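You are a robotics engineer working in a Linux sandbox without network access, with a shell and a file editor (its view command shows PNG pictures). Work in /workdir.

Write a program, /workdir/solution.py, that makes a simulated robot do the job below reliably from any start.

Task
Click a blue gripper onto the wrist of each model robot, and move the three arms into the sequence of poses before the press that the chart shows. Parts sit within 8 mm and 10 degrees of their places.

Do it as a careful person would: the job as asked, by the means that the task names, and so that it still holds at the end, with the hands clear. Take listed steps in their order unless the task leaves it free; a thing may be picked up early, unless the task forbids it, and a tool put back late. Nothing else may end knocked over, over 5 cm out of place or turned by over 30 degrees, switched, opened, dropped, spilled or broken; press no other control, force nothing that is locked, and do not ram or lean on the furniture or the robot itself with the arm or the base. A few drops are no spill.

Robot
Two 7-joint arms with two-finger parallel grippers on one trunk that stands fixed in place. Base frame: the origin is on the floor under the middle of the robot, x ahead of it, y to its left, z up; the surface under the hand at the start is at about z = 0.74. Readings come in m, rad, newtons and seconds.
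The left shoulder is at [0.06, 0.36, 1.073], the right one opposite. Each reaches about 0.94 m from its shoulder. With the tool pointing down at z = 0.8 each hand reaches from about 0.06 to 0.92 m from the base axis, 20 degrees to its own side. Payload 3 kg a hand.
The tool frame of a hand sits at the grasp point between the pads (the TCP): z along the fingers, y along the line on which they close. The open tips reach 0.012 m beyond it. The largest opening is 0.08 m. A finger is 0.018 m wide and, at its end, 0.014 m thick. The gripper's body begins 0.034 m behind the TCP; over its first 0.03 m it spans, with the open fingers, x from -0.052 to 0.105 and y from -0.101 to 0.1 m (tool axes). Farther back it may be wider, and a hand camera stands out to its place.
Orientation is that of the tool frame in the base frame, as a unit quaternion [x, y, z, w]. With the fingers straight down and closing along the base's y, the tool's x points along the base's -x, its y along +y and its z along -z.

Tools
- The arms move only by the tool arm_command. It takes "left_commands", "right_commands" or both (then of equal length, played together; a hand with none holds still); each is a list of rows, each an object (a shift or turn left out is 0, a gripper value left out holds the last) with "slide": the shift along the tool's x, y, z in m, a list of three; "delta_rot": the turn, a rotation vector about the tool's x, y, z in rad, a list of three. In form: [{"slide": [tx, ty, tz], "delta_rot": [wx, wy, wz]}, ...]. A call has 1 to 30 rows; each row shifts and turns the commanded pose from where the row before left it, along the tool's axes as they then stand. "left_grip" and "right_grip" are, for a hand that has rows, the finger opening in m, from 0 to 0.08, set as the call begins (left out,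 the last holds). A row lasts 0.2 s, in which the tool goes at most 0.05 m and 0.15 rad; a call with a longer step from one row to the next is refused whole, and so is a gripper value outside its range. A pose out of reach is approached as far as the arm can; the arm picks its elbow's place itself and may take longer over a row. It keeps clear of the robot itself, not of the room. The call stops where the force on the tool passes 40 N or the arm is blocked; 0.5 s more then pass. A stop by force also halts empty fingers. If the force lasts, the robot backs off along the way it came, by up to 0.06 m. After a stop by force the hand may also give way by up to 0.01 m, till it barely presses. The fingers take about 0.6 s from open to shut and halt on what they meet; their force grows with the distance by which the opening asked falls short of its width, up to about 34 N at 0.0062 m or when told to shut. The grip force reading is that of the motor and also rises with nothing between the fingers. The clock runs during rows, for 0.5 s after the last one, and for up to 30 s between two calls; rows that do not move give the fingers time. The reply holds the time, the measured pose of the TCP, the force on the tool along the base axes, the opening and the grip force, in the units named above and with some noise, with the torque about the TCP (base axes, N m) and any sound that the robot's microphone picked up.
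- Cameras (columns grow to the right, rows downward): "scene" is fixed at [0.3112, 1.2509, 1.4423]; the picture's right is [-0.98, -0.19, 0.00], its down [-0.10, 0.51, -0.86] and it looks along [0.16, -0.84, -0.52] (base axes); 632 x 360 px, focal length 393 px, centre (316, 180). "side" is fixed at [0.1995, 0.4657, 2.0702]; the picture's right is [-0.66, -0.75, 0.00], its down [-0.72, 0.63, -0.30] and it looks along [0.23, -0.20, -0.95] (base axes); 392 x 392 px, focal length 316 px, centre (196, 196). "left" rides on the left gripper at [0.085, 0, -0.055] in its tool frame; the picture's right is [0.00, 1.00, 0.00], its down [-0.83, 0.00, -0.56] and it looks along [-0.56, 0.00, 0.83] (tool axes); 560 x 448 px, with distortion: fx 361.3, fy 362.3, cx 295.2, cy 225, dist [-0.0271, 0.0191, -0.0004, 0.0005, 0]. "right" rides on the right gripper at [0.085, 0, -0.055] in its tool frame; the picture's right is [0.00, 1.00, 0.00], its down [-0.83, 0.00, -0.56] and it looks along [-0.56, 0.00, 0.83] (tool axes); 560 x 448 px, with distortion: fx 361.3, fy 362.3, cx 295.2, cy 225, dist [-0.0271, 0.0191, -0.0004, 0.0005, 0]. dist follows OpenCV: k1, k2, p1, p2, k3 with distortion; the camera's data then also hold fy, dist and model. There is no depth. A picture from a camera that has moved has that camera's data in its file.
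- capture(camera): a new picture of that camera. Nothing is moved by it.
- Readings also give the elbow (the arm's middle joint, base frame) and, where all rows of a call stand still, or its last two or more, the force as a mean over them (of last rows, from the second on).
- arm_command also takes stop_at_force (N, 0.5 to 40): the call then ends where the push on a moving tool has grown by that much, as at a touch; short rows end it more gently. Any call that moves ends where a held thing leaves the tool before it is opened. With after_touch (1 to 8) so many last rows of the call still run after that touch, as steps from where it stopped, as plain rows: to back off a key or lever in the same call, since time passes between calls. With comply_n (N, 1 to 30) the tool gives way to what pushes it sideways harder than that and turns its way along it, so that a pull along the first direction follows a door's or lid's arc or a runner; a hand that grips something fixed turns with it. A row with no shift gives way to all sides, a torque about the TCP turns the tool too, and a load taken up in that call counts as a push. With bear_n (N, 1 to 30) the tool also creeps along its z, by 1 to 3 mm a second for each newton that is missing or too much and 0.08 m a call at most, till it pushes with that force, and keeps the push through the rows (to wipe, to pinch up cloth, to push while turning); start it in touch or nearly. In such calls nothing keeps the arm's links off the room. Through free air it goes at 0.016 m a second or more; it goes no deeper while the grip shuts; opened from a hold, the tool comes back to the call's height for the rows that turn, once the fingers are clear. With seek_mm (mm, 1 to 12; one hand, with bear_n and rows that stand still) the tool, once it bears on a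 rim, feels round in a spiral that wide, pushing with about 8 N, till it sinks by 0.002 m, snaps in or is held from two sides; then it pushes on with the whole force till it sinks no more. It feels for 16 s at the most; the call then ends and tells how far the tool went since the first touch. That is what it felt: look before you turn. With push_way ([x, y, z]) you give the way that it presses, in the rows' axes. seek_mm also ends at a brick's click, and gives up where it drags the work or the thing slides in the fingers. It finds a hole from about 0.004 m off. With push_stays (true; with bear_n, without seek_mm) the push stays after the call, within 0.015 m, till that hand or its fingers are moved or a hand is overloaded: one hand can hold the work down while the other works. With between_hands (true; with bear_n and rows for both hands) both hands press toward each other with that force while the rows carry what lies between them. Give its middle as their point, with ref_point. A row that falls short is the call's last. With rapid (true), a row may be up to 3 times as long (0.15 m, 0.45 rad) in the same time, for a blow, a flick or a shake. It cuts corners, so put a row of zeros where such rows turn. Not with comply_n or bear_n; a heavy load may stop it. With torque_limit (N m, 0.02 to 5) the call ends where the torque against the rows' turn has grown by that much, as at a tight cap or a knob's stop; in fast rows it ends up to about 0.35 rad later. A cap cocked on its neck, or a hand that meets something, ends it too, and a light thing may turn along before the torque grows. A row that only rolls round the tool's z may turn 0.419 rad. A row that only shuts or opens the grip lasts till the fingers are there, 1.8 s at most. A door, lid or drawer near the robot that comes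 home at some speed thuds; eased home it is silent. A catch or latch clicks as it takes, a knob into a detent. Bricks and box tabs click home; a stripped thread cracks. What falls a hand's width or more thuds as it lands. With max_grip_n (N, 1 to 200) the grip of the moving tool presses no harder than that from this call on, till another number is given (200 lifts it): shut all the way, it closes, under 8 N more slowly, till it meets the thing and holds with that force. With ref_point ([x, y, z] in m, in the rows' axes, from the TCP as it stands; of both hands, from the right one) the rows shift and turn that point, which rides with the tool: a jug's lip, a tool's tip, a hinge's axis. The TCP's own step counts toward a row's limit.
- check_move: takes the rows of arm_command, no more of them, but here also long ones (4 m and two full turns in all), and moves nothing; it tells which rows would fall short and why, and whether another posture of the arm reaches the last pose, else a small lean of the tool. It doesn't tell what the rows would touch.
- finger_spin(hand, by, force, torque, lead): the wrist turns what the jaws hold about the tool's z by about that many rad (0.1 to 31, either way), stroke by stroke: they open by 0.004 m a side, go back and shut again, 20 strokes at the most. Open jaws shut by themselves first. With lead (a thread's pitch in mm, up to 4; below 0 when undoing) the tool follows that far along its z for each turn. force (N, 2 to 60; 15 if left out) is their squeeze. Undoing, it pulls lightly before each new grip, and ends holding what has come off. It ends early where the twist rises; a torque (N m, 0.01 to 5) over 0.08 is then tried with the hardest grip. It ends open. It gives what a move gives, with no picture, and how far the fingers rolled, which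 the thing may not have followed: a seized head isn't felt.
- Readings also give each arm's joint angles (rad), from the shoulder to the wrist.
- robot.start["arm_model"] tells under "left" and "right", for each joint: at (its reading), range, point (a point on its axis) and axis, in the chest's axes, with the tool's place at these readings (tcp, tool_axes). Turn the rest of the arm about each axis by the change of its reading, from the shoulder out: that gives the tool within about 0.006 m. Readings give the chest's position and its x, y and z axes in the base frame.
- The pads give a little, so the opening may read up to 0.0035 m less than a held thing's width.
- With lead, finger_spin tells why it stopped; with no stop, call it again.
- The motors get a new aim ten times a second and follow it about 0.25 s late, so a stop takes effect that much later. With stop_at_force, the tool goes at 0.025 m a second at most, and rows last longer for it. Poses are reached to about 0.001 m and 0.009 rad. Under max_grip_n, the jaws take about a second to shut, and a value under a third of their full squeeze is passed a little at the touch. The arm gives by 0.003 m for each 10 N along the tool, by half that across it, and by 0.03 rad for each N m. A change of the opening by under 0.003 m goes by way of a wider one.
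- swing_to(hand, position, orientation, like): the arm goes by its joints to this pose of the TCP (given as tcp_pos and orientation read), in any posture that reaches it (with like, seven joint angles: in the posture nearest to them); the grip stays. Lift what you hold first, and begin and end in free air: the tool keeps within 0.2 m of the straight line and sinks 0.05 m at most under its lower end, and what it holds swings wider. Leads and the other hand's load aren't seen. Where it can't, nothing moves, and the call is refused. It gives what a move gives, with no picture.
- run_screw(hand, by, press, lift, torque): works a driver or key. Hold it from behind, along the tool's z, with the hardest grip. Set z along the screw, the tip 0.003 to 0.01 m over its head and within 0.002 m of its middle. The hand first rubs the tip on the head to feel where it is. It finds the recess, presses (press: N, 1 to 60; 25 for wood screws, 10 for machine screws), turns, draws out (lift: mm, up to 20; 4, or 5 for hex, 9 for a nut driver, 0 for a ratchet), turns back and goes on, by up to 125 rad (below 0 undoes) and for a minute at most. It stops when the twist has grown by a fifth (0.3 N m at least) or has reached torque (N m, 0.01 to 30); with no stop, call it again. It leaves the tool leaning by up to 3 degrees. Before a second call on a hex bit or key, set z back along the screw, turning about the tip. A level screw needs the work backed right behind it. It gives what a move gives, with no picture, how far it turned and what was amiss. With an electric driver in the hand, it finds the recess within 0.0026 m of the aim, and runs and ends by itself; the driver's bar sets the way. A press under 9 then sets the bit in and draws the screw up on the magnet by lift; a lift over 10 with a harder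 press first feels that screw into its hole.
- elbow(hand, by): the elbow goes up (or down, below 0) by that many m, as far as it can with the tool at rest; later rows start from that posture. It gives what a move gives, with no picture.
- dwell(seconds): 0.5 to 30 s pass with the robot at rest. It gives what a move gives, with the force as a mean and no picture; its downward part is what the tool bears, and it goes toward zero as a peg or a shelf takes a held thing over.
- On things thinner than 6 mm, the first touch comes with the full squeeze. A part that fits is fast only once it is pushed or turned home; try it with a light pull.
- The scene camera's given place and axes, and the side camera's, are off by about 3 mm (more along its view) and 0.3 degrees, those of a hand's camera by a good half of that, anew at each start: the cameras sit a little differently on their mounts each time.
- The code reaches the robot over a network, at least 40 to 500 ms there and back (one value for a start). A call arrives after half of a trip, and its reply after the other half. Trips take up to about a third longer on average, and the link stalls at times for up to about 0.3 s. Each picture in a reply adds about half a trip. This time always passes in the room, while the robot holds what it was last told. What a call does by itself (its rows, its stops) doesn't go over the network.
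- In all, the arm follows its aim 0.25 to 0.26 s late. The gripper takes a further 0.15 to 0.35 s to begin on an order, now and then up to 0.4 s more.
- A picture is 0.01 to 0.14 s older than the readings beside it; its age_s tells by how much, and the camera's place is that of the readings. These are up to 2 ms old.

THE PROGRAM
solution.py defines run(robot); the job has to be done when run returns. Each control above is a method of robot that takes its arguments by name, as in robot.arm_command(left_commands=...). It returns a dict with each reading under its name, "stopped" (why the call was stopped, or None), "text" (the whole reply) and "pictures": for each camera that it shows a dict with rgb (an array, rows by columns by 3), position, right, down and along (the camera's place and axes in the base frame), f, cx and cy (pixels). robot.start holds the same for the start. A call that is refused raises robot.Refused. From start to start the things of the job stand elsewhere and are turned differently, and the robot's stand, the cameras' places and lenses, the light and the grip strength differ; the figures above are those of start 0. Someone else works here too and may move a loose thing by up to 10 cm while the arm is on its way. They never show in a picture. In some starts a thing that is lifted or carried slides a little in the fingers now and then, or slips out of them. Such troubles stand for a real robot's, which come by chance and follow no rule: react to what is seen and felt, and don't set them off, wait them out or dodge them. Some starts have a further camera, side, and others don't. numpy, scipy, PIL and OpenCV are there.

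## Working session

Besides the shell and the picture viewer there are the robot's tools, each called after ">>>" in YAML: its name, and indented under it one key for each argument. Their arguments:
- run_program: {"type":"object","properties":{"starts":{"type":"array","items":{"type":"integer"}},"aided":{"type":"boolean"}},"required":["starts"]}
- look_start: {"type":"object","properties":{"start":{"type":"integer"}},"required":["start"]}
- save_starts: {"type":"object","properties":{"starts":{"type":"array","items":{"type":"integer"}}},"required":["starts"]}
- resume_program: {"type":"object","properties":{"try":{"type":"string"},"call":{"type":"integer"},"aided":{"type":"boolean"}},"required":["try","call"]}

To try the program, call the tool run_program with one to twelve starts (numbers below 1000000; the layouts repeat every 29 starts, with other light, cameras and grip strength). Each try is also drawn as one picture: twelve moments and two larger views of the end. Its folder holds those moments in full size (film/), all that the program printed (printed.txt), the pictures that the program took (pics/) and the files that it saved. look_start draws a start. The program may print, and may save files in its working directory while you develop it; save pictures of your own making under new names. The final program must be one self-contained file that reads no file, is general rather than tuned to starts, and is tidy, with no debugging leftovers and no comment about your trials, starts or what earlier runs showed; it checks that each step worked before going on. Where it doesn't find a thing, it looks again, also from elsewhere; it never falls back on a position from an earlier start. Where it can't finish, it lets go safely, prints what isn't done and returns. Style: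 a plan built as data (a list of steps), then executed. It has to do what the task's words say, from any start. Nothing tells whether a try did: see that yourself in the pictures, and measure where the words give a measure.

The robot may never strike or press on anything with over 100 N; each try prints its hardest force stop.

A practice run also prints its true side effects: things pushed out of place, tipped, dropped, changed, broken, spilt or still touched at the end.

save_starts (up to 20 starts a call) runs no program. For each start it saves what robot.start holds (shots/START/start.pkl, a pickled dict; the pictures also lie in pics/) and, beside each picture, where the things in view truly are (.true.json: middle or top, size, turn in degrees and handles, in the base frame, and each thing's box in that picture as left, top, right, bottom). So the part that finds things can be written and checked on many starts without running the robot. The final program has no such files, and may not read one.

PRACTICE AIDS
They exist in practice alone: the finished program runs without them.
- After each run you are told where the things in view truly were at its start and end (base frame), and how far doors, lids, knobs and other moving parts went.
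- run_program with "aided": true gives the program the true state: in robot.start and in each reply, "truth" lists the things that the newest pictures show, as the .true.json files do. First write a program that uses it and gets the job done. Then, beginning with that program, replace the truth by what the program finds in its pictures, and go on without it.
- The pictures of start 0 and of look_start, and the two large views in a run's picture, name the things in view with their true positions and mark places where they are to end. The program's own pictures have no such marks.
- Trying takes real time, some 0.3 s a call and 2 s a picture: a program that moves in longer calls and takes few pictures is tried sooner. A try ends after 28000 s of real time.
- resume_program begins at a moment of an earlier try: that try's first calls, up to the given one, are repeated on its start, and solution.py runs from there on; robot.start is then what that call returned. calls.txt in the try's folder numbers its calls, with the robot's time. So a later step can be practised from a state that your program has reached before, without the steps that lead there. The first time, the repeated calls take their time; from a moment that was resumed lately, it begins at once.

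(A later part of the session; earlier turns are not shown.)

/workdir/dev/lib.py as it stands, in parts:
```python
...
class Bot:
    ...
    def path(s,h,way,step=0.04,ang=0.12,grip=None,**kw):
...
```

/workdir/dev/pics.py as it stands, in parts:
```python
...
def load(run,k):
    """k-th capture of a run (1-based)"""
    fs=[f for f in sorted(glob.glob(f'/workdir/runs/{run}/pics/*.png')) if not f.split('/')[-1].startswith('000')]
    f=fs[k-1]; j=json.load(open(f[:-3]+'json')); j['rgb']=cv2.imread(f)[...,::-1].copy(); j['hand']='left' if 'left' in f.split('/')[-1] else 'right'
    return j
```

```bash
cd /workdir; cat parts/10_head.py parts/20_vision.py parts/25_disc.py parts/27_find.py
```

```text
"""Clicks a blue gripper onto each of three model robots, then poses them as the chart shows.

The models are found by the dials on their joints. Every grasp is chosen at run time from a
set of hand postures by reach and clearance, and every step is checked before the next one.
"""
import itertools
from collections import namedtuple

import cv2
import numpy as np
from scipy.optimize import least_squares
from scipy.spatial.transform import Rotation

# ---------------------------------------------------------------------------------------------
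# The job. A pose is (turn, shoulder, elbow, wrist) in degrees, as on the chart and the dials.
# ---------------------------------------------------------------------------------------------

FOLDED = (0, -45, 135, -90)
CHART = {"A": (90, 45, 135, 0), "B": (0, 0, 90, 90), "C": (-90, -45, 90, -90)}
JOINT_RANGE = np.array([(-90, 90), (-45, 45), (45, 135), (-90, 90)], float)
POSE_TOLERANCE = np.array([2.5, 2.5, 2.5, 5.0])

# ---------------------------------------------------------------------------------------------
# Sizes in metres. The cell's frame lies on the floor under the axis of model B, x to the press.
# ---------------------------------------------------------------------------------------------

TABLE_Z = 0.74
PLATE_Z = 0.748
SHOULDER_Z = 0.838
MODEL_Y = {"A": 0.2, "B": 0.0, "C": -0.2}
UPPER_ARM, FOREARM = 0.12, 0.105
DIALS = ((0.0225, 0.0255), (0.0200, 0.0183), (0.0145, 0.0128))  # radius, offset from mid-plane
FLANGE_FACE = 0.025  # from the wrist's pivot
PIN_LENGTH = 0.009
DISC_RADIUS, DISC_THICKNESS = 0.020, 0.004
DISC_HEIGHT = 0.0165  # the disc's middle over the foot of the blue gripper's socket
CUP_HEIGHT = 0.010  # the cups' lips over the disc's middle
SIDE_TILT = 55  # degrees, of a gripper that lies on its rim and socket
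DISC_REACH = FLANGE_FACE + DISC_HEIGHT

UP = np.array([0.0, 0.0, 1.0])
DOWN = np.diag([-1.0, 1.0, -1.0])  # the tool's axes with the fingers straight down


class Trouble(Exception):
    """A step that could not be done."""


def turn(axis, degrees):
    c, s = np.cos(np.radians(degrees)), np.sin(np.radians(degrees))
    return np.array({"x": [[1, 0, 0], [0, c, -s], [0, s, c]],
                     "y": [[c, 0, s], [0, 1, 0], [-s, 0, c]],
                     "z": [[c, -s, 0], [s, c, 0], [0, 0, 1]]}[axis], float)


def unit(vector):
    return vector / np.linalg.norm(vector, axis=-1, keepdims=True)


def across(axis):
    """Two unit vectors square to the axis and to each other."""
    first = unit(np.cross(axis, np.eye(3)[np.argmin(np.abs(axis))]))
    return first, np.cross(axis, first)


def circle(centre, axis, radius, count=48):
    first, second = across(axis)
    angles = np.linspace(0, 2 * np.pi, count, endpoint=False)[:, None]
    return centre + radius * (np.cos(angles) * first + np.sin(angles) * second)


class Pose(namedtuple("Pose", "point axes")):
    """A place and its axes (the columns) in the base frame."""

    def at(self, local):
        return self.point + np.asarray(local, float) @ self.axes.T

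    def local(self, points):
        return (points - self.point) @ self.axes

    def shifted(self, shift):
        return Pose(self.point + shift, self.axes)

    def backed(self, distance):
        return self.shifted(-distance * self.axes[:, 2])


def cell_frame(x, y, yaw):
    return Pose(np.array([x, y, 0.0]), turn("z", yaw))


def links(cell, name, joints):
    """Frames of a model's shoulder, elbow, wrist and blue disc: y along the hinge, z outward."""
    plane = cell.axes @ turn("z", joints[0])
    point, frames = cell.at([0, MODEL_Y[name], SHOULDER_Z]), []
    for lean, length in zip(np.cumsum(joints[1:]), (UPPER_ARM, FOREARM, DISC_REACH)):
        frames.append(Pose(point, plane @ turn("y", lean)))
        point = frames[-1].at([0, 0, length])
    return frames + [Pose(point, frames[-1].axes)]


# ---------------------------------------------------------------------------------------------
# Seeing
# ---------------------------------------------------------------------------------------------

class View:
    """One picture of a hand's camera. The mount is that camera's shared, fitted error."""

    def __init__(self, picture, hand, mount):
        self.hand, self.mount = hand, mount
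        self.given = Pose(np.array(picture["position"], float),
                          np.array([picture[k] for k in ("right", "down", "along")], float).T)
        self.focal = np.array([picture["f"], picture.get("fy", picture["f"])], float)
        self.centre = np.array([picture["cx"], picture["cy"]], float)
        self.distortion = np.array(picture.get("dist", np.zeros(5)), float)
        red, green, blue = cv2.split(cv2.GaussianBlur(picture["rgb"].astype(np.float32), (0, 0), 0.6))
        self.size = np.array(red.shape[::-1])
        self.light = np.minimum(np.minimum(red, green), blue)
        orange = ((red > 1.7 * green + 5) & (red > 2.0 * blue + 5)).astype(np.float32)
        filled = cv2.morphologyEx(orange, cv2.MORPH_CLOSE, cv2.getStructuringElement(cv2.MORPH_ELLIPSE, (25, 25)))
        self.body = cv2.GaussianBlur(filled, (0, 0), 2)
        tint = blue - np.maximum(green, red)
        self.deep_blue = (tint > 12 + 0.15 * green) & (blue > 1.5 * green)
        self.blueness = tint - np.maximum(0.33 * cv2.dilate(tint, np.ones((7, 7))), 4 + 0.12 * green)

    def camera(self, mount=None):
        mount = self.mount if mount is None else mount
        return Pose(self.given.at(mount[:3]), self.given.axes @ Rotation.from_rotvec(mount[3:]).as_matrix())

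    def project(self, points, mount=None):
        local = self.camera(mount).local(np.asarray(points, float))
        x, y = np.moveaxis(local[..., :2] / np.maximum(local[..., 2:], 1e-3), -1, 0)
        k1, k2, p1, p2, k3 = self.distortion
        r2 = np.minimum(x * x + y * y, 2.0)
        gain = 1 + r2 * (k1 + r2 * (k2 + r2 * k3))
        flat = np.stack([x * gain + 2 * p1 * x * y + p2 * (r2 + 2 * x * x),
                         y * gain + 2 * p2 * x * y + p1 * (r2 + 2 * y * y)], -1)
        return flat * self.focal + self.centre

    def on_level(self, pixel, height):
        """The point at this height that the pixel shows."""
        flat = cv2.undistortPoints(((pixel - self.centre) / self.focal).reshape(1, 1, 2), np.eye(3), self.distortion)
        camera = self.camera()
        ray = camera.axes @ np.append(flat.ravel(), 1)
        return camera.point + ray * (height - camera.point[2]) / min(ray[2], -1e-3)

    def shows(self, pixels, margin=0):
        return np.all((pixels >= margin) & (pixels <= self.size - 1 - margin), axis=-1)

    def sample(self, image, points):
        """The image's values where the points appear; NaN outside the picture."""
        pixels = self.project(points)
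        column, row = np.moveaxis(np.rint(np.clip(pixels, 0, self.size - 1)).astype(int), -1, 0)
        return np.where(self.shows(pixels), image[row, column], np.nan)


def shell_points(cell, name, joints):
    """Points just inside the outline of a model's orange parts."""
    shoulder, elbow, wrist, _ = links(cell, name, joints)
    points = [circle(shoulder.point - 0.05 * UP, UP, 0.026, 6)]
    for frame, (radius, offset) in zip((shoulder, elbow, wrist), DIALS):
        for side in (-1, 1):
            points.append(circle(frame.at([0, side * (offset - 0.002), 0]), frame.axes[:, 1], radius - 0.002, 4))
    points += [shoulder.at([(x, y, 0.06) for x in (-0.016, 0.016) for y in (-0.015, 0.015)]),
               elbow.at([(0, y, 0.06) for y in (-0.009, 0.009)])]
    return np.vstack(points)


def search_cell(views):
    """The cell's rough place: where three folded models cover orange and the gaps between don't."""
    xs, ys = np.meshgrid(np.arange(0.3, 0.8, 0.005), np.arange(-0.3, 0.75, 0.005))
    shifts = np.stack([xs.ravel(), ys.ravel(), np.zeros(xs.size)], -1)[:, None]
    best = (0.0, None)
    for yaw in (0, -5, 5, -10, 10):
        cell = cell_frame(0, 0, yaw)
        shell = np.vstack([shell_points(cell, name, FOLDED) for name in MODEL_Y])
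        gaps = np.vstack([shell[::5] + side * cell.axes[:, 1] for side in (-0.1, 0.1)])
        score = sum(np.nansum(view.sample(view.body, shifts + shell) - 0.5, axis=1)
                    - np.nansum(view.sample(view.body, shifts + gaps), axis=1) for view in views)
        if score.max() > best[0]:
            best = (score.max(), np.append(shifts[score.argmax(), 0, :2], yaw))
    return best[1] if best[0] > 12 else None


def match_dial(view, centre, normal, radius, reach):
    """The pixel of a dial's middle, looked for within reach of the expected place, or None."""
    sight = view.camera().point - centre
    if unit(sight) @ normal < 0.3 or not view.shows(view.project(circle(centre, normal, radius, 8))).all():
        return None
    step = 0.0005
    first, second = across(normal)
    size, slack = int((radius + 0.0012) / step), int(reach / step)
    u, v = np.meshgrid(*2 * [np.arange(-size - slack, size + slack + 1) * step])
    pixels = view.project(centre + u[..., None] * first + v[..., None] * second).astype(np.float32)
    patch = cv2.remap(view.light, pixels[..., 0], pixels[..., 1], cv2.INTER_LINEAR)
    distance = np.hypot(u, v)[slack:-slack, slack:-slack]
    face = cv2.GaussianBlur(((distance > 0.12 * radius) & (distance < radius)).astype(np.float32), (0, 0), 1.5)
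    weight = (distance < 0.35 * radius) + 0.5 * (np.abs(distance - radius + 0.001) < 0.0022)
    score = np.nan_to_num(cv2.matchTemplate(patch, face, cv2.TM_CCOEFF_NORMED, mask=weight.astype(np.float32)),
                          nan=0, posinf=0, neginf=0)
    row, column = np.unravel_index(score.argmax(), score.shape)
    if score[row, column] < 0.6 or not (0 < row < 2 * slack and 0 < column < 2 * slack):
        return None
    offset = [index - slack + 0.5 * (a - c) / min(a - 2 * b + c, -1e-6) for index, (a, b, c) in
              ((column, score[row, column - 1:column + 2]), (row, score[row - 1:row + 2, column]))]
    return view.project(centre + step * (offset[0] * first + offset[1] * second))


Sighting = namedtuple("Sighting", "view name joint side pixel")


def dial_centre(frames, joint, side):
    return frames[joint].at([0, side * DIALS[joint][1], 0])


def sight_dials(views, cell, poses, reach):
    found = []
    for name, joints in poses.items():
        frames = links(cell, name, joints)
        for view, joint, side in itertools.product(views, range(3), (-1, 1)):
            pixel = match_dial(view, dial_centre(frames, joint, side), side * frames[joint].axes[:, 1],
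                               DIALS[joint][0], reach)
            if pixel is not None:
                found.append(Sighting(view, name, joint, side, pixel))
    return found


def dial_misses(sightings, cell, poses, mounts=None):
    frames = {name: links(cell, name, joints) for name, joints in poses.items()}
    return np.array([s.view.project(dial_centre(frames[s.name], s.joint, s.side), mounts and mounts[s.view.hand])
                     - s.pixel for s in sightings]).reshape(-1, 2)


def fit_cell(views, place, poses, mounts):
    """Refines the cell's place and, in place, both cameras' mounts. Also returns the dials that agree."""
    spread = np.tile([0.002] * 3 + [0.004] * 3, 2)

    def unpack(values):
        errors = values[3:] * spread
        return cell_frame(*values[:3]), {"left": errors[:6], "right": errors[6:]}

    def misses(values):
        cell, trial = unpack(values)
        return np.append(dial_misses(sightings, cell, poses, trial).ravel() / 0.4, values[3:])

    values = np.append(place, np.zeros(12))
    for reach in (0.014, 0.006, 0.004):
        sightings = sight_dials(views, cell_frame(*values[:3]), poses, reach)
        values = least_squares(misses, values, loss="soft_l1", f_scale=1.5, x_scale=[0.001, 0.001, 0.2] + [1] * 12).x
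        for hand, mount in unpack(values)[1].items():
            mounts[hand][:] = mount
    cell = cell_frame(*values[:3])
    errors = np.linalg.norm(dial_misses(sightings, cell, poses), axis=1)
    return cell, [s for s, error in zip(sightings, errors) if error < 2]


Blob = namedtuple("Blob", "view middle area extent edge")
COMPASS = circle(np.zeros(3), UP, 1, 32)[:, :2]


def blue_blobs(view):
    """Blue patches, each with its edge and how far it extends in every direction of the compass.
    A sheen pales the disc, so pale blue counts where it is joined to deep blue."""
    joined = cv2.dilate((view.blueness > 0).astype(np.uint8), np.ones((5, 5), np.uint8))
    _, labels, boxes, _ = cv2.connectedComponentsWithStats(joined)
    areas = np.bincount(labels[view.deep_blue])
    blobs = []
    for label in np.flatnonzero(areas[1:] >= 25) + 1:
        left, top, width, height, _ = boxes[label]
        window = np.s_[top:top + height, left:left + width]
        fine = cv2.resize(np.where(labels[window] == label, view.blueness[window], -1), None, fx=4, fy=4)
        lines = cv2.findContours((fine > 0).astype(np.uint8), cv2.RETR_LIST, cv2.CHAIN_APPROX_NONE)[0]
        lines = [line for line in lines if len(line) > 40]
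        if lines:
            edge = (np.vstack(lines)[:, 0] + 0.5) / 4 - 0.5 + (left, top)
            extent = (edge @ COMPASS.T).max(axis=0)
            middle = 2 * extent @ COMPASS / len(COMPASS)
            blobs.append(Blob(view, middle, areas[label], extent, edge[::len(edge) // 200 + 1]))
    return blobs


def outline_misses(blob, centre, axis):
    """By how many mm the patch extends beyond a disc of this place and axis, in each direction."""
    rims = np.vstack([circle(centre + side * DISC_THICKNESS / 2 * axis, axis, DISC_RADIUS) for side in (-1, 1)])
    extent = (blob.view.project(rims) @ COMPASS.T).max(axis=0)
    return (blob.extent - extent) * 1000 * blob.view.camera().local(centre)[2] / blob.view.focal[0]


def fit_disc(blobs, disc_at, guess, scale):
    """Fits the values from which disc_at makes a centre and an axis. Also returns the share of the
    outline that agrees. Hidden parts of the rim only fall short, so a shortfall counts for little."""
    def misses(values):
        return np.concatenate([outline_misses(blob, *disc_at(values * scale)) for blob in blobs])

    def weighed(values):
        miss = misses(values)
        return np.where(miss > 0, miss, miss / np.sqrt(1 + np.abs(miss) / 0.3))

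    values = least_squares(weighed, np.asarray(guess, float) / scale, diff_step=None, loss="soft_l1", max_nfev=40).x
    return values * scale, np.mean(np.abs(misses(values)) < 1.0)


def revolved(profile, shift=0):
    """Points on a convex part with this profile of heights and radii in mm."""
    return np.vstack([circle(height * UP, UP, radius, 20) for height, radius in profile]) / 1000 + shift


DISC_SHAPE = revolved([(-2.7, 18.3), (-1.0, 20.0), (1.4, 20.0), (3.1, 18.3)])
SOCKET_SHAPES = np.array([revolved([(-16.5, 10.5), (-2.7, 10.5)])])
CUP_SHAPES = np.array([revolved(profile, shift) for shift in circle(np.zeros(3), UP, 0.0134, 6)
                       for profile in ([(3.1, 1.9), (6.0, 1.9)], [(6.0, 1.9), (10.1, 4.6)])])


def edge_misses(blob, pose):
    """By how many pixels each point of the patch's edge lies outside the blue that a gripper shows
    in this pose: its disc less the cups or the socket, whichever is in front."""
    def outside(shapes):
        extents = (blob.view.project(pose.at(shapes)) @ COMPASS.T).max(axis=1)
        return (blob.edge @ COMPASS.T - extents[:, None]).max(axis=-1).min(axis=0)

    in_front = CUP_SHAPES if pose.local(blob.view.camera().point)[2] > 0 else SOCKET_SHAPES
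    return np.maximum(outside(DISC_SHAPE[None]) + 0.3, -outside(in_front) - 0.5)


def fit_shape(blob, guesses, axes, spread):
    """A gripper's pose from near by, and the share of the edge that agrees with it. The spread tells
    how unsure a guess is: in mm along these axes and in degrees about them."""
    def pose_of(guess, values):
        tilt = cv2.Rodrigues(axes @ np.radians(values[3:6]))[0]
        return Pose(guess.point + axes @ values[:3] / 1000, tilt @ guess.axes @ turn("z", values[6]))

    def weighed(values, guess):
        miss = edge_misses(blob, pose_of(guess, values))
        return np.append(miss / np.sqrt(1 + np.abs(miss) / 0.7), 3 * values[:6] / spread)

    def refined(guess, values, effort):
        fit = least_squares(weighed, values, args=(guess,), x_scale=[1, 1, 1, 3, 3, 3, 5], max_nfev=effort)
        return fit.cost, guess, fit.x

    trials = [(0, guess, np.append(np.zeros(6), spin)) for guess in guesses for spin in (5, 25, 45)]
    for count, effort in ((len(trials), 5), (3, 20)):
        trials = sorted((refined(*trial[1:], effort) for trial in trials[:count]), key=lambda trial: trial[0])
    pose = pose_of(*trials[0][1:])
    return pose, np.mean(np.abs(edge_misses(blob, pose)) < 2)


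class Disc(namedtuple("Disc", "centre axis")):
    """A blue gripper. The axis points from the socket to the cups."""

    @property
    def tilt(self):
        return np.degrees(np.arccos(np.clip(self.axis[2], -1, 1)))

    @property
    def rest(self):
        """The nearest tilt at which it stays on the bench."""
        return min((0, SIDE_TILT, 180), key=lambda tilt: abs(tilt - self.tilt))

    @property
    def heading(self):
        return np.degrees(np.arctan2(self.axis[1], self.axis[0])) if self.rest == SIDE_TILT else 0.0


def lean_of(direction):
    """By how many degrees a direction in the tool's frame leans from behind the hand toward its camera."""
    return np.degrees(np.arctan2(direction[0], -direction[2]))


def rest_height(tilt):
    """The height of the disc's middle over what the gripper touches at this tilt."""
    points = np.vstack([DISC_SHAPE, *SOCKET_SHAPES, *CUP_SHAPES])
    return -(points @ turn("y", tilt)[2]).min()


def patch_at(view, point, radius):
    """The blue patches whose middle lies within this distance of the line of sight to the point."""
    pixel, scale = view.project(point), view.focal[0] / max(view.camera().local(point)[2], 1e-3)
    return [blob for blob in blue_blobs(view) if np.linalg.norm(blob.middle - pixel) < radius * scale]


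def resting_disc(blob, floor):
    """The gripper that this patch shows from afar, level or on its side, else None."""
    for tilt, headings in ((0, [0]), (SIDE_TILT, range(0, 360, 60))):
        def disc_at(values):
            return Disc(np.append(values[:2], height), turn("z", values[2]) @ turn("y", tilt) @ UP)

        height = floor + rest_height(tilt)
        place = blob.view.on_level(blob.middle, height)[:2]
        values, share = max((fit_disc([blob], disc_at, [*place, heading], np.array([0.001, 0.001, 5]))
                             for heading in headings), key=lambda fit: fit[1])
        if share > 0.6:
            return disc_at(values)
    return None


def resting_near(view, centre, floor):
    """How the gripper near this place rests (upright, upside down or on its side), or None if it is gone."""
    blobs = patch_at(view, centre, 0.02)
    if not blobs:
        return None
    blob = max(blobs, key=lambda blob: blob.area)
    rests = [(0, 0), (180, 0)] + [(SIDE_TILT, heading) for heading in range(0, 360, 30)]
    guesses = [Pose(view.on_level(blob.middle, floor + rest_height(tilt)), turn("z", heading) @ turn("y", tilt))
               for tilt, heading in rests]
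    pose, share = fit_shape(blob, guesses, np.eye(3), (9, 9, 0.4, 2, 2, 30))
    return Disc(pose.point, pose.axes[:, 2]) if share > 0.6 else None


def held_disc(view, tool, expected):
    """The gripper between the fingers, in the tool's frame, or None."""
    blobs = patch_at(view, tool.point, 0.025)
    if not blobs:
        return None
    blob = max(blobs, key=lambda blob: blob.area)
    sight = tool.local(view.on_level(blob.middle, tool.at(expected.centre)[2]))
    guesses = [Pose(tool.at((sight + expected.centre) / 2), tool.axes @ turn("y", off - lean_of(expected.axis)) @ DOWN)
               for off in (0, -25, 25)]
    pose, share = fit_shape(blob, guesses, tool.axes, (9, 2, 9, 5, 30, 5))
    return Disc(tool.local(pose.point) * (1, 0, 1), pose.axes[:, 2] @ tool.axes) if share > 0.5 else None


def likely_poses(views, cell, name):
    """The poses on a coarse grid in which the model covers the most orange."""
    grid = [(*joints, 0) for joints in itertools.product(*(np.arange(low, high + 1, 11.25) for low, high in JOINT_RANGE[:3]))]
    points = np.array([shell_points(cell, name, joints) for joints in grid])
    score = sum(np.nansum(view.sample(view.body, points), axis=1) for view in views)
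    return [grid[index] for index in np.argsort(-score)[:10]]


def fit_arm(views, cell, name, guess):
    """Turn, shoulder and elbow from the dials on elbow and wrist, or None if they aren't near the guess."""
    def misses(values):
        return np.append(dial_misses(sightings, cell, {name: (*values, 0)}), 0.01 * (values - guess[:3]))

    joints = np.array(guess[:3], float)
    for reach in (0.016, 0.005):
        sightings = [s for s in sight_dials(views, cell, {name: (*joints, 0)}, reach) if s.joint > 0]
        joints = least_squares(misses, joints, loss="soft_l1").x
    errors = np.linalg.norm(dial_misses(sightings, cell, {name: (*joints, 0)}), axis=1)
    agreeing = [s.joint for s, error in zip(sightings, errors) if error < 2.5]
    return joints if agreeing.count(1) >= 1 and agreeing.count(2) >= 2 else None


def fit_wrist(views, cell, name, joints):
    """The wrist's angle from the blue gripper on it, or None if none is seen there."""
    def disc_at(values):
        disc = links(cell, name, (*joints, values[0]))[3]
        return disc.point, disc.axes[:, 2]

    wrist = links(cell, name, (*joints, 0))[2].point
    blobs = [max(near, key=lambda blob: blob.area) for near in (patch_at(view, wrist, 0.05) for view in views) if near]
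    if not blobs:
        return None
    guess = min(range(-90, 91, 5), key=lambda angle: sum(
        np.linalg.norm(blob.view.project(disc_at([angle])[0]) - blob.middle) for blob in blobs))
    values, share = fit_disc(blobs, disc_at, [guess], 2.0)
    return values[0] if share > 0.4 else None
```

```bash
cd /workdir; cat parts/30_space.py parts/40_arm.py parts/50_grasps.py; cat dev/tail.py dev/flip_tail.py dev/pics.py dev/build.sh
```

```text
# ---------------------------------------------------------------------------------------------
# Clearance. A solid is a rounded rectangle in its x-z plane drawn out along its y; a moving
# thing is a set of balls (x, y, z, radius).
# ---------------------------------------------------------------------------------------------

Solid = namedtuple("Solid", "centre axes half corner")

FIXED_BOXES = (  # lowest and highest corner in the cell's frame
    ((-0.21, -2.0, 0.60), (0.50, 2.0, TABLE_Z)),  # bench
    ((-0.085, -0.272, 0.70), (0.085, 0.329, PLATE_Z)),  # plate of the models
    ((-0.03, 0.255, 0.70), (0.03, 0.315, 0.760)),  # stack of sheets
    ((0.085, -0.145, 0.70), (0.25, 0.145, PLATE_Z)),  # plate of the press
    ((0.128, -0.125, 0.70), (0.25, 0.125, 1.037)),  # press
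    ((0.124, -0.138, 0.975), (0.18, 0.138, 1.047)),  # its cylinders
    ((0.17, 0.17, 0.70), (0.48, 0.68, 1.04)),  # chart
    ((0.19, -1.10, 0.70), (0.48, -0.60, 1.04)),  # the neighbouring job's chart
    ((0.49, -2.0, 0.0), (0.70, 2.0, 2.5)),  # wall
)


def box(frame, low, high):
    return Solid(frame.at(np.add(low, high) / 2), frame.axes, np.subtract(high, low) / 2, 0.0)


def cylinder(centre, axis, radius, start, end):
    first, second = across(axis)
    return Solid(centre + axis * (start + end) / 2, np.column_stack([second, axis, first]),
                 np.array([radius, (end - start) / 2, radius]), radius)


def bar(frame, length, radius, half_width):
    return Solid(frame.at([0, 0, length / 2]), frame.axes, np.array([radius, half_width, length / 2 + radius]), radius)


def model_solids(cell, name, joints, has_blue):
    shoulder, elbow, wrist, disc = links(cell, name, joints)
    solids = [cylinder(shoulder.point, UP, 0.046, -0.09, -0.062), cylinder(shoulder.point, UP, 0.04, -0.09, -0.018),
              bar(shoulder, 0, 0.026, DIALS[0][1]), bar(shoulder, UPPER_ARM, 0.0225, DIALS[1][1]),
              bar(elbow, FOREARM, 0.0155, DIALS[2][1]), box(elbow, (-0.011, -0.012, -0.03), (0.011, 0.012, 0)),
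              cylinder(wrist.point, wrist.axes[:, 2], 0.012, 0, FLANGE_FACE + PIN_LENGTH)]
    return solids + [cylinder(disc.point, disc.axes[:, 2], DISC_RADIUS, -DISC_THICKNESS / 2, CUP_HEIGHT)] * has_blue


class Obstacles:
    def __init__(self, solids):
        self.centres, self.axes, self.halves, self.corners = (np.array(column) for column in zip(*solids))

    def gaps(self, balls):
        """Each ball's distance from the nearest solid."""
        local = (balls[None, :, :3] - self.centres[:, None]) @ self.axes
        beyond = np.abs(local) - self.halves[:, None]
        corner = self.corners[:, None]
        x, z = beyond[..., 0] + corner, beyond[..., 2] + corner
        flat = np.hypot(np.maximum(x, 0), np.maximum(z, 0)) + np.minimum(np.maximum(x, z), 0) - corner
        y = beyond[..., 1]
        distance = np.hypot(np.maximum(flat, 0), np.maximum(y, 0)) + np.minimum(np.maximum(flat, y), 0)
        return distance.min(axis=0) - balls[:, 3]


def balls_filling(low, high, radius):
    """Balls along the faces of a box."""
    ticks = [np.linspace(a + radius, b - radius, max(2, int(np.ceil((b - a - 2 * radius) / (1.6 * radius))) + 1))
             for a, b in zip(low, high)]
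    return np.array([(*point, radius) for point in itertools.product(*ticks)
                     if any(value in (line[0], line[-1]) for value, line in zip(point, ticks))])


PALM = np.vstack([
    balls_filling((-0.023, -0.103, -0.105), (0.023, 0.103, -0.034), 0.009),
    balls_filling((-0.052, -0.018, -0.086), (-0.026, 0.018, -0.045), 0.008),
    [(0.094, 0, -0.067, 0.023), (0.07, 0, -0.079, 0.009), (0.05, 0, -0.087, 0.009)],  # camera and its stalk
    [(0, 0, -z, 0.05) for z in (0.135, 0.17, 0.21, 0.25)], [(-0.05, 0.05, -0.135, 0.03)]])  # wrist
FINGER = np.vstack([balls_filling((-0.009, 0, -0.009), (0.009, 0.014, 0.012), 0.003),
                    balls_filling((-0.0105, 0.009, -0.034), (0.0105, 0.027, -0.012), 0.005)])
FOREARM_BALLS = ((-0.01, 0, 0.055), (0.04, 0, 0.055), (0.08, 0, 0.058), (0.09, 0.05, 0.05), (0.08, 0.11, 0.048),
                 (0.05, 0.17, 0.055), (0.01, 0.22, 0.065), (0, 0.28, 0.065), (0, 0.34, 0.065))  # inward, back, radius
CARRIED = np.array([(0, 0, 0.004, 0.011)] + [(*point, 0.005) for point in circle(np.zeros(3), UP, 0.015, 10)])


def placed(balls, pose):
    return np.column_stack([pose.at(balls[:, :3]), balls[:, 3]])


def fingers(opening):
    one = FINGER + (0, opening / 2, 0, 0)
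    return np.vstack([one, one * (1, -1, 1, 1)])


class Chain:
    """The kinematics of one of the robot's arms. The left one is the mirror image of the right."""

    def __init__(self, model, chest):
        self.readings, self.limits = np.array(model["at"]), np.array(model["range"])
        self.points, self.axes = chest.at(model["point"]), unit(np.array(model["axis"]) @ chest.axes.T)
        tool_axes = Rotation.from_matrix(chest.axes @ np.array(model["tool_axes"]).T).as_matrix()
        self.tool = Pose(chest.at(model["tcp"]), tool_axes)
        self.shoulder, self.mirror = self.points[1], np.sign(self.axes[0, 2])

    def forward(self, angles):
        """The tool's pose, and a point and the axis of each joint."""
        turns = Rotation.from_rotvec(self.axes * (angles - self.readings)[:, None]).as_matrix()
        rotation, shift, points, axes = np.eye(3), np.zeros(3), np.empty((7, 3)), np.empty((7, 3))
        for joint in range(7):
            points[joint], axes[joint] = rotation @ self.points[joint] + shift, rotation @ self.axes[joint]
            rotation = rotation @ turns[joint]
            shift = points[joint] - rotation @ self.points[joint]
        return Pose(rotation @ self.tool.point + shift, rotation @ self.tool.axes), points, axes

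    def follow(self, angles, goal, free=1):
        """The least change of the free joints that brings the tool to the goal, or None."""
        for _ in range(20):
            tool, points, axes = self.forward(angles)
            miss = np.append(goal.point - tool.point, 0.3 * cv2.Rodrigues(goal.axes @ tool.axes.T)[0])
            if np.linalg.norm(miss) < 0.001:
                return angles
            jacobian = np.vstack([np.cross(axes, tool.point - points).T, 0.3 * axes.T]) * free
            step = jacobian.T @ np.linalg.solve(jacobian @ jacobian.T + 1e-4 * np.eye(6), miss)
            angles = angles + step * min(1, 0.4 / np.abs(step).max())
        return None

    def posture(self, goal, swivel):
        """Joints that reach the goal with the elbow up and the third joint at this swivel, or None."""
        x, y, _ = goal.point - self.shoulder
        seed = np.array([self.mirror * np.arctan2(y, x) - swivel, 0, swivel, 1.9, 0, 1.25, 0])
        seed[6] = self.mirror * roll_between(self.forward(seed)[0], goal)[1]
        angles = self.follow(seed, goal, free=np.arange(7) != 2)
        if angles is not None:
            lowest = self.limits[6].mean() - np.pi
            angles[6] = (angles[6] - lowest) % (2 * np.pi) + lowest
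        return angles

    def may_reach(self, pose):
        return np.linalg.norm(pose.backed(0.207).point - self.shoulder) < 0.81

    def room(self, angles):
        """How far the joints are from their ends, with a stretched elbow counted as an end."""
        return min((angles - self.limits[:, 0]).min(), (self.limits[:, 1] - angles).min(), angles[3] - 0.55)

    def forearm(self, angles):
        _, points, axes = self.forward(angles)
        balls = [(*(points[5] + self.mirror * (inward * axes[5] - back * axes[4])), radius)
                 for inward, back, radius in FOREARM_BALLS]
        return np.array(balls + [(*(points[3] + side * axes[3]), 0.07) for side in (-0.06, 0.06)])


def roll_between(start, end):
    """The turn from start to end as a lean (a rotation vector) and then a roll about the tool's z."""
    relative = start.axes.T @ end.axes
    lean = np.cross(UP, relative[:, 2])
    lean = lean / max(np.linalg.norm(lean), 1e-9) * np.arctan2(np.linalg.norm(lean), relative[2, 2])
    rest = Rotation.from_rotvec(-lean).as_matrix() @ relative
    return lean, np.arctan2(rest[1, 0], rest[0, 0])


def between(start, end, step, angle):
    """Poses on the straight way from start to end, the end included."""
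    lean, roll = roll_between(start, end)
    count = int(np.ceil(max(np.linalg.norm(end.point - start.point) / step,
                            np.hypot(np.linalg.norm(lean), roll) / angle, 1e-9)))
    return [Pose(start.point + share * (end.point - start.point),
                 start.axes @ Rotation.from_rotvec(share * lean).as_matrix() @ turn("z", np.degrees(share * roll)))
            for share in np.arange(1, count + 1) / count]


# ---------------------------------------------------------------------------------------------
# Moving
# ---------------------------------------------------------------------------------------------

MAX_ROWS = 30
FREE_GAP = 0.015  # kept from everything on the way through the air
JOINT_ROOM = 0.12
TRAVEL_HEIGHTS = (0.86, 1.02, 1.11, 1.18)
SKY_Z = 1.18  # above this the tool is clear of everything on the bench, even in a swing
SLANTS = np.array([(0, 0, 1), (0, -0.4, 1), (-0.3, -0.2, 1)])
SWIVELS = (0, 0.5, -0.5)
PARKING = {"left": Pose(np.array([0.35, 0.62, SKY_Z]), DOWN), "right": Pose(np.array([0.35, -0.5, SKY_Z]), DOWN)}

Route = namedtuple("Route", "rise top angles way")


def distance_between(first, second):
    """How far two poses are apart, in m and in degrees."""
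    return (np.linalg.norm(first.point - second.point),
            np.degrees(np.linalg.norm(cv2.Rodrigues(first.axes.T @ second.axes)[0])))


def rows_through(start, poses):
    return [{"slide": a.local(b.point).tolist(), "delta_rot": Rotation.from_matrix(a.axes.T @ b.axes).as_rotvec().tolist()}
            for a, b in zip([start] + poses, poses)]


def ways_between(start, goal):
    """Ways by rows, the lowest first: straight, or up, across and down, upright or at a slant."""
    yield between(start, goal, 0.03, 0.1)
    lifts = dict.fromkeys(tuple(max(height - pose.point[2], 0) for pose in (start, goal)) for height in TRAVEL_HEIGHTS)
    for (first, second), slant in itertools.product(filter(any, lifts), SLANTS):
        stops = [start, start.shifted(first * slant), goal.shifted(second * slant), goal]
        yield [pose for a, b in zip(stops, stops[1:]) for pose in between(a, b, 0.03, 0.1)]


class Arm:
    """One arm with its hand and camera. Both arms share the newest readings."""

    def __init__(self, robot, hand, readings):
        self.robot, self.hand, self.readings = robot, hand, readings
        chest = Pose(np.array(readings["chest position"], float), np.array(readings["chest axes"], float).T)
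        self.chain = Chain(readings["arm_model"][hand], chest)
        self.mount = np.zeros(6)
        camera = View(readings["pictures"][hand], hand, self.mount).given
        self.camera = Pose(self.pose.local(camera.point), self.pose.axes.T @ camera.axes)
        self.held = None  # the gripper between the fingers, in the tool's frame

    def read(self, name):
        return np.array(self.readings[f"{self.hand}_{name}"], float)

    @property
    def pose(self):
        return Pose(self.read("tcp_pos"), Rotation.from_quat(self.read("orientation")).as_matrix())

    def command(self, rows, opening=None, **options):
        options[f"{self.hand}_commands"] = rows
        if opening is not None:
            options[f"{self.hand}_grip"] = opening
        reply = self.robot.arm_command(**options)
        self.readings.update(reply)
        return reply

    def move(self, poses, **options):
        """Goes through the poses, which lie a row apart."""
        for first in range(0, len(poses), MAX_ROWS - 1):
            part = poses[first:first + MAX_ROWS - 1]
            reply = self.command(rows_through(self.pose, part) + [{}], **options)
            shift, angle = distance_between(self.pose, part[-1])
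            if reply["stopped"] or shift > 0.014 or angle > 3:
                raise Trouble(f"the {self.hand} hand did not arrive ({reply['stopped'] or 'it fell short'})")

    def settle(self, goal):
        for _ in range(3):
            shift, angle = distance_between(self.pose, goal)
            if shift < 0.0005 and angle < 0.6:
                return
            self.move(between(self.pose, goal, 0.01, 0.06))

    def feel_to(self, goal, force=8):
        """Goes slowly, and stops at a touch."""
        self.move(between(self.pose, goal, 0.005, 0.05), stop_at_force=force)

    def grip(self, opening, force=200):
        self.command([{}], opening, max_grip_n=force)
        return float(self.read("opening"))

    def opening_now(self):
        self.command([{}])
        return float(self.read("opening"))

    def look(self):
        reply = self.robot.capture(camera=self.hand)
        self.readings.update(reply)
        return View(reply["pictures"][self.hand], self.hand, self.mount)

    def pose_in(self, view):
        """Where the tool was when it took this view."""
        axes = view.given.axes @ self.camera.axes.T
        return Pose(view.given.point - axes @ self.camera.point, axes)

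    def viewing(self, target, yaw, distance, lean=0):
        """The tool's pose at which the camera looks at the target."""
        axes = turn("z", yaw) @ turn("y", lean) @ DOWN
        return Pose(target - axes @ self.camera.at([0, 0, distance]), axes)

    def gaps(self, pose, obstacles):
        hand = np.vstack([PALM, fingers(self.read("opening"))] + [CARRIED] * bool(self.held))
        return obstacles.gaps(placed(hand, pose))

    def is_clear(self, start, way, obstacles):
        """Whether the hand keeps its distance on the way, or at least the distance it has at the ends."""
        needed = np.minimum(np.minimum(self.gaps(start, obstacles), self.gaps(way[-1], obstacles)) - 0.003, FREE_GAP)
        return all(np.all(self.gaps(pose, obstacles) >= needed) for pose in way[:-1])

    def trace(self, angles, poses, obstacles, room):
        """The joints after following the poses, or None if they near their ends or the forearm nears a thing."""
        gap = min(obstacles.gaps(self.chain.forearm(angles)).min() - 0.002, FREE_GAP)
        room = min(room, self.chain.room(angles) - 0.02)
        for pose in poses:
            angles = self.chain.follow(angles, pose)
            if angles is None or self.chain.room(angles) < room or obstacles.gaps(self.chain.forearm(angles)).min() < gap:
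                return None
        return angles

    def way(self, start, angles, work, obstacles, room=JOINT_ROOM):
        """Rows from the start to the first pose of the work, and the joints after the work, or None."""
        for way in ways_between(start, work[0]):
            if self.is_clear(start, way, obstacles):
                end = self.trace(angles, way + work, obstacles, room)
                if end is not None:
                    return way, end
        return None

    def above(self, pose):
        """Poses high over this one, from straight above to drawn in toward the shoulder."""
        top = pose.shifted(max(SKY_Z - pose.point[2], 0) * UP)
        inward = unit((self.chain.shoulder - pose.point) * (1, 1, 0))
        return [top.shifted(pull * inward) for pull in (0, 0.12, 0.24, -0.1) if self.chain.may_reach(top.shifted(pull * inward))]

    def descent(self, work, obstacles):
        """A pose high up with a fresh posture, and the rows from there to the work, or None."""
        if not all(map(self.chain.may_reach, work)):
            return None
        for swivel in SWIVELS:
            there = self.chain.posture(work[-1], swivel)
            if there is None or self.chain.room(there) < JOINT_ROOM or obstacles.gaps(self.chain.forearm(there)).min() < FREE_GAP:
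                continue
            for top in self.above(work[0]):
                angles = self.chain.posture(top, swivel)
                if angles is not None and self.chain.room(angles) > JOINT_ROOM:
                    found = self.way(top, angles, work, obstacles)
                    if found:
                        return top, angles, found[0]
        return None

    def route(self, work, obstacles):
        """How to come to the first pose of the work so that the arm can go through the others too: by
        rows alone with a load or if that keeps a good posture, else up, by a swing into a fresh one, and down."""
        if not all(map(self.chain.may_reach, work)):
            return None
        start, angles = self.pose, self.read("joint angles")
        if distance_between(start, work[0])[1] < 100:
            found = self.way(start, angles, work, obstacles)
            if found and (self.held or abs(found[1][2]) < 0.7):
                return Route([], None, None, found[0])
        descent = self.descent(work, obstacles)
        for top in self.above(start) if descent else ():
            rise = self.way(start, angles, [top], obstacles, room=0.02)
            if rise:
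                return Route(rise[0], *descent)
        return None

    def travel(self, route, work):
        """Goes along the route, unless the robot's own check finds a part of it or of the work out of reach."""
        if route.top is not None:
            if distance_between(self.pose, route.rise[-1])[0] > 0.01:
                self.move(route.rise)
            try:
                self.readings.update(self.robot.swing_to(
                    hand=self.hand, position=route.top.point.tolist(), like=route.angles.tolist(),
                    orientation=Rotation.from_matrix(route.top.axes).as_quat().tolist()))
            except self.robot.Refused:
                return False
            if self.readings["stopped"] or distance_between(self.pose, route.top)[0] > 0.014:
                raise Trouble(f"the {self.hand} hand did not arrive ({self.readings['stopped'] or 'it fell short'})")
        poses = route.way + work
        stride = len(poses) // (MAX_ROWS - 1) + 1
        rows = rows_through(self.pose, poses[stride - 1::stride] + poses[-1:])
        if "fall short" in self.robot.check_move(**{f"{self.hand}_commands": rows})["text"]:
            return False
        self.move(route.way)
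        return True


# ---------------------------------------------------------------------------------------------
# Grasps on a model. A handle is held across its hinge and carries the joints before it along.
# ---------------------------------------------------------------------------------------------

Handle = namedtuple("Handle", "point frame solids width depths tilt_step")
HANDLES = {  # indices into links() and model_solids()
    "elbow": Handle(point=1, frame=0, solids=(3,), width=0.0366, depths=(0.004, 0.011), tilt_step=11.25),
    "wrist": Handle(point=2, frame=1, solids=(4,), width=0.0256, depths=(0.001, 0.006), tilt_step=11.25),
    "gripper": Handle(point=3, frame=3, solids=(7,), width=0.0390, depths=(0.0,), tilt_step=22.5),
}
APPROACH = 0.045
FINGER_PLAY = 0.018  # the open fingers' gap beyond the width of what they are to hold
WORK_GAP = 0.003

Stroke = namedtuple("Stroke", "poses merit")


def handle_pose(cell, name, joints, handle):
    frames = links(cell, name, joints)
    return Pose(frames[handle.point].point, frames[handle.frame].axes)


def stroke_options(cell, name, handle, start, goal, others):
    """The tool's paths that take the handle from start to goal clear of everything, the best first."""
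    sweep = np.abs(np.cumsum(np.subtract(goal, start)[1:])).max(), np.abs(np.subtract(goal, start)).max()
    path = np.linspace(start, goal, int(max(*sweep, 1) / 2.5) + 2)
    handles = [handle_pose(cell, name, joints, handle) for joints in path]
    checked = np.unique(np.linspace(0, len(path) - 1, 9).astype(int))
    solids = {index: model_solids(cell, name, path[index], True) for index in checked}
    everything = {index: Obstacles(others + solids[index]) for index in checked}
    unheld = {index: Obstacles(others + [s for k, s in enumerate(solids[index]) if k not in handle.solids])
              for index in checked}
    open_hand, shut = np.vstack([PALM, fingers(handle.width + FINGER_PLAY)]), fingers(handle.width)
    options = []
    for tilt, flip, depth in itertools.product(np.arange(-180, 180, handle.tilt_step), (0, 180), handle.depths):
        relative = turn("y", tilt) @ DOWN @ turn("z", flip)
        poses = [Pose(pose.point, pose.axes @ relative).backed(depth) for pose in handles]
        lean = max(np.degrees(np.arccos(np.clip(-pose.axes[2, 2], -1, 1))) for pose in poses)
        if lean > 70:
            continue
        gap = min([everything[i].gaps(placed(PALM, poses[i])).min() for i in checked]
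                  + [unheld[i].gaps(placed(shut, poses[i])).min() + 0.004 for i in checked]
                  + [everything[i].gaps(placed(open_hand, poses[i].backed(back))).min()
                     for i in checked[[0, -1]] for back in np.linspace(0, APPROACH, 4)])
        if gap > WORK_GAP:
            options.append(Stroke(poses, min(gap, 0.008) - 0.0001 * lean))
    return sorted(options, key=lambda option: -option.merit)




# ---- development logging
import time as _time
np.set_printoptions(precision=4, suppress=True, linewidth=220)
_LOG = open("log.txt", "w"); _S = {"truth": [], "clock": 0, "n": 0, "pic": 0}
def _log(*a): print(f"[{_S['n']} t{_S['clock']:.0f}]", *a, file=_LOG, flush=True)
class _Spy:
    def __init__(s, r): s._r = r; s.start = r.start; s.Refused = r.Refused
    def __getattr__(s, name):
        def call(**k):
            _S["n"] += 1
            try: rep = getattr(s._r, name)(**k)
            except s._r.Refused as e: _log("REFUSED", name, e); raise
            _S["clock"] = rep.get("clock", _S["clock"])
            if name == "capture": _S["pic"] += 1; _S["truth"] = rep.get("truth") or []
            if "seek_mm" in k: _log("SEEK", rep["stopped"], [l for l in rep["text"].split("\n") if not l.startswith(("left_", "right_", "chest", "clock"))])
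            extra = [l for l in rep["text"].split("\n") if not l.startswith(("left_", "right_", "chest", "clock", "left joints", "right joints"))]
            h = k.get("hand") or ("left" if "left_commands" in k else "right")
            if name == "check_move":
                if "every row" not in rep["text"]: _log("check", rep["text"][:300])
            elif name == "swing_to":
                d = np.abs(np.array(rep[h + "_joint angles"]) - k["like"]).max()
                if d > 0.1 or extra: _log("swing", h, "like off %.2f" % d, extra)
            elif name != "capture":
                F = np.array(rep[h + "_force"])
                if extra or rep["stopped"] or np.linalg.norm(F) > 5 or k.get(h + "_grip") == 0:
                    _log("  ", h, len(k.get(h + "_commands", [])), "rows", np.array(rep[h + "_tcp_pos"]), "F", F, "o", rep[h + "_opening"], (rep["stopped"] or "")[:110], [e[:80] for e in extra if e != rep["stopped"]] or "")
                if "left the tool" in (rep["stopped"] or "") and s.start.get("truth"):
                    _log("   SLIP", "ori", rep[h + "_orientation"], [(t["centre"], t["tilt"]) for t in s._r.capture(camera="scene")["truth"] if "gripper" in t["name"]]); _S["pic"] += 1; _S["n"] += 1
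            return rep
        return call
def _blues(): return [(np.array(t["centre"]), t["tilt"]) for t in _S["truth"] if "gripper" in t["name"]]
def _near(p):
    b = _blues()
    if not b: return ""
    c, t = min(b, key=lambda b: np.linalg.norm(b[0] - p)); return f"est-true {((p - c) * 1000).round(1)} tilt {t}"
def _joints(n):
    who = {"A": "left", "B": "middle", "C": "right"}[n]
    d = {t["name"].split()[3]: t["now"] for t in _S["truth"] if t["name"].startswith(who + " model")}
    return [d.get(k) for k in ("turret", "upper", "forearm", "wrist")]
def _wrap(name, after):
    f = getattr(Job, name)
    def g(s, *a):
        try: r = f(s, *a)
        except Trouble as e: _log("TROUBLE in", name, e); raise
        after(s, r, *a); return r
    setattr(Job, name, g)
_wrap("find_models", lambda s, r: _log("cell", s.cell.point, "yaw %.2f" % np.degrees(s.cell.axes[1, 0]), "loose", [d.centre for d in s.loose], [(a.hand, (a.mount * 1000).round(1)) for a in s.arms]))
_wrap("measure", lambda s, r, n: _log("measure", n, "pic", _S["pic"], np.round(s.poses[n], 1), _joints(n)))
_wrap("in_hand", lambda s, r, a: _log("in hand pic", _S["pic"], a.hand, (r.centre * 1000).round(1), "tilt %.1f" % np.degrees(np.arctan2(r.axis[0], -r.axis[2])), _near(a.pose.at(r.centre - 0.0035 * r.axis))))
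_wrap("pick", lambda s, r, a: _log("picked", r and r.hand))
_wrap("stroke", lambda s, r, n, h, g: _log("stroke", n, h, g, s.arms[0].hand))
_wrap("click_on", lambda s, r, a, n: _log("clicked" if r else "CANNOT click", n, a.hand))
_wrap("put_down", lambda s, r, a, t: _log("put down", a.hand, "lean %.0f" % lean_of(a.pose.axes[2])))
_wrap("look_again", lambda s, r, a, d: _log("see pic", _S["pic"], "tilt %.0f head %.0f" % (r.tilt, r.heading), _near(r.centre - 0.0035 * r.axis)))
_hd = held_disc
def held_disc(*a):
    r = _hd(*a)
    if r is None: _log("held fit NONE pic", _S["pic"])
    return r
_STEPS = STEPS_HERE
_bp = build_plan
def build_plan(): return _bp()[:_STEPS]
_run = run
def run(robot):
    _run(_Spy(robot)); _log("end cpu %.0f" % _time.process_time())

def _overturn(job):
    global RELEASE_TILTS
    keep=dict(PICKS), RELEASE_TILTS
    job.find_loose(); rest=job.loose
    PICKS[0]=([(YAWS,-30)],[],[],[]); RELEASE_TILTS=(85,)
    arm=job.pick([job.arm("right")]); job.put_down(arm,[arm]); job.find_loose()
    PICKS[0]=([],[],[],[]); PICKS[55]=([([0],-22.5)],[([0],0)],[([180],45)],[]); RELEASE_TILTS=(145,122)
    arm=job.pick(list(job.arms)); job.put_down(arm,[arm])
    PICKS.update(keep[0]); RELEASE_TILTS=keep[1]; _log("OVERTURNED")
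def build_plan():
    p=_bp(); return p[:1]+[Step("overturn",_overturn,())]+p[1:4]
import json,glob,cv2,numpy as np,sys
sys.path.insert(0,'/workdir')
def load(run,k):
    """k-th capture of a run (1-based)"""
    fs=[f for f in sorted(glob.glob(f'/workdir/runs/{run}/pics/*.png')) if not f.split('/')[-1].startswith('000')]
    f=fs[k-1]; j=json.load(open(f[:-3]+'json')); j['rgb']=cv2.imread(f)[...,::-1].copy(); j['hand']='left' if 'left' in f.split('/')[-1] else 'right'
    return j
#!/bin/bash
cd /workdir; cat parts/*.py > main.py
if [ "$1" = dev ]; then cat main.py dev/tail.py | sed "s/STEPS_HERE/${2:-None}/" > solution.py; fi
if [ "$1" = final ]; then cp main.py solution.py; fi
```

```bash
cd /workdir; cat dev/mont.py; python3 - <<'E'
import sys; sys.path.insert(0,'dev')
from pics import load
import cv2, numpy as np
ims=[]
for k in (15,20,38,41,42,43,44,45,53):
    j=load('021_start1009',k); im=j['rgb'][...,::-1].copy()
    cv2.putText(im,str(k),(10,30),0,1,(0,0,255),2); ims.append(im)
m=np.vstack([np.hstack(ims[i:i+3]) for i in (0,3,6)])
cv2.imwrite('v/m.png',m)
E
```

```text
import sys,cv2,numpy as np
def mont(ims,cols,k=1.0):
    ims=[cv2.resize(i,None,fx=k,fy=k,interpolation=cv2.INTER_AREA if k<1 else cv2.INTER_CUBIC) for i in ims]
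    h=max(i.shape[0] for i in ims); w=max(i.shape[1] for i in ims)
    rows=(len(ims)+cols-1)//cols
    out=np.zeros((rows*h,cols*w,3),np.uint8)
    for n,i in enumerate(ims):
        r,c=divmod(n,cols); out[r*h:r*h+i.shape[0],c*w:c*w+i.shape[1]]=i
    return out
if __name__=='__main__':
    dst,cols,k=sys.argv[1],int(sys.argv[2]),float(sys.argv[3])
    cv2.imwrite(dst,mont([cv2.imread(f) for f in sys.argv[4:]],cols,k))
```

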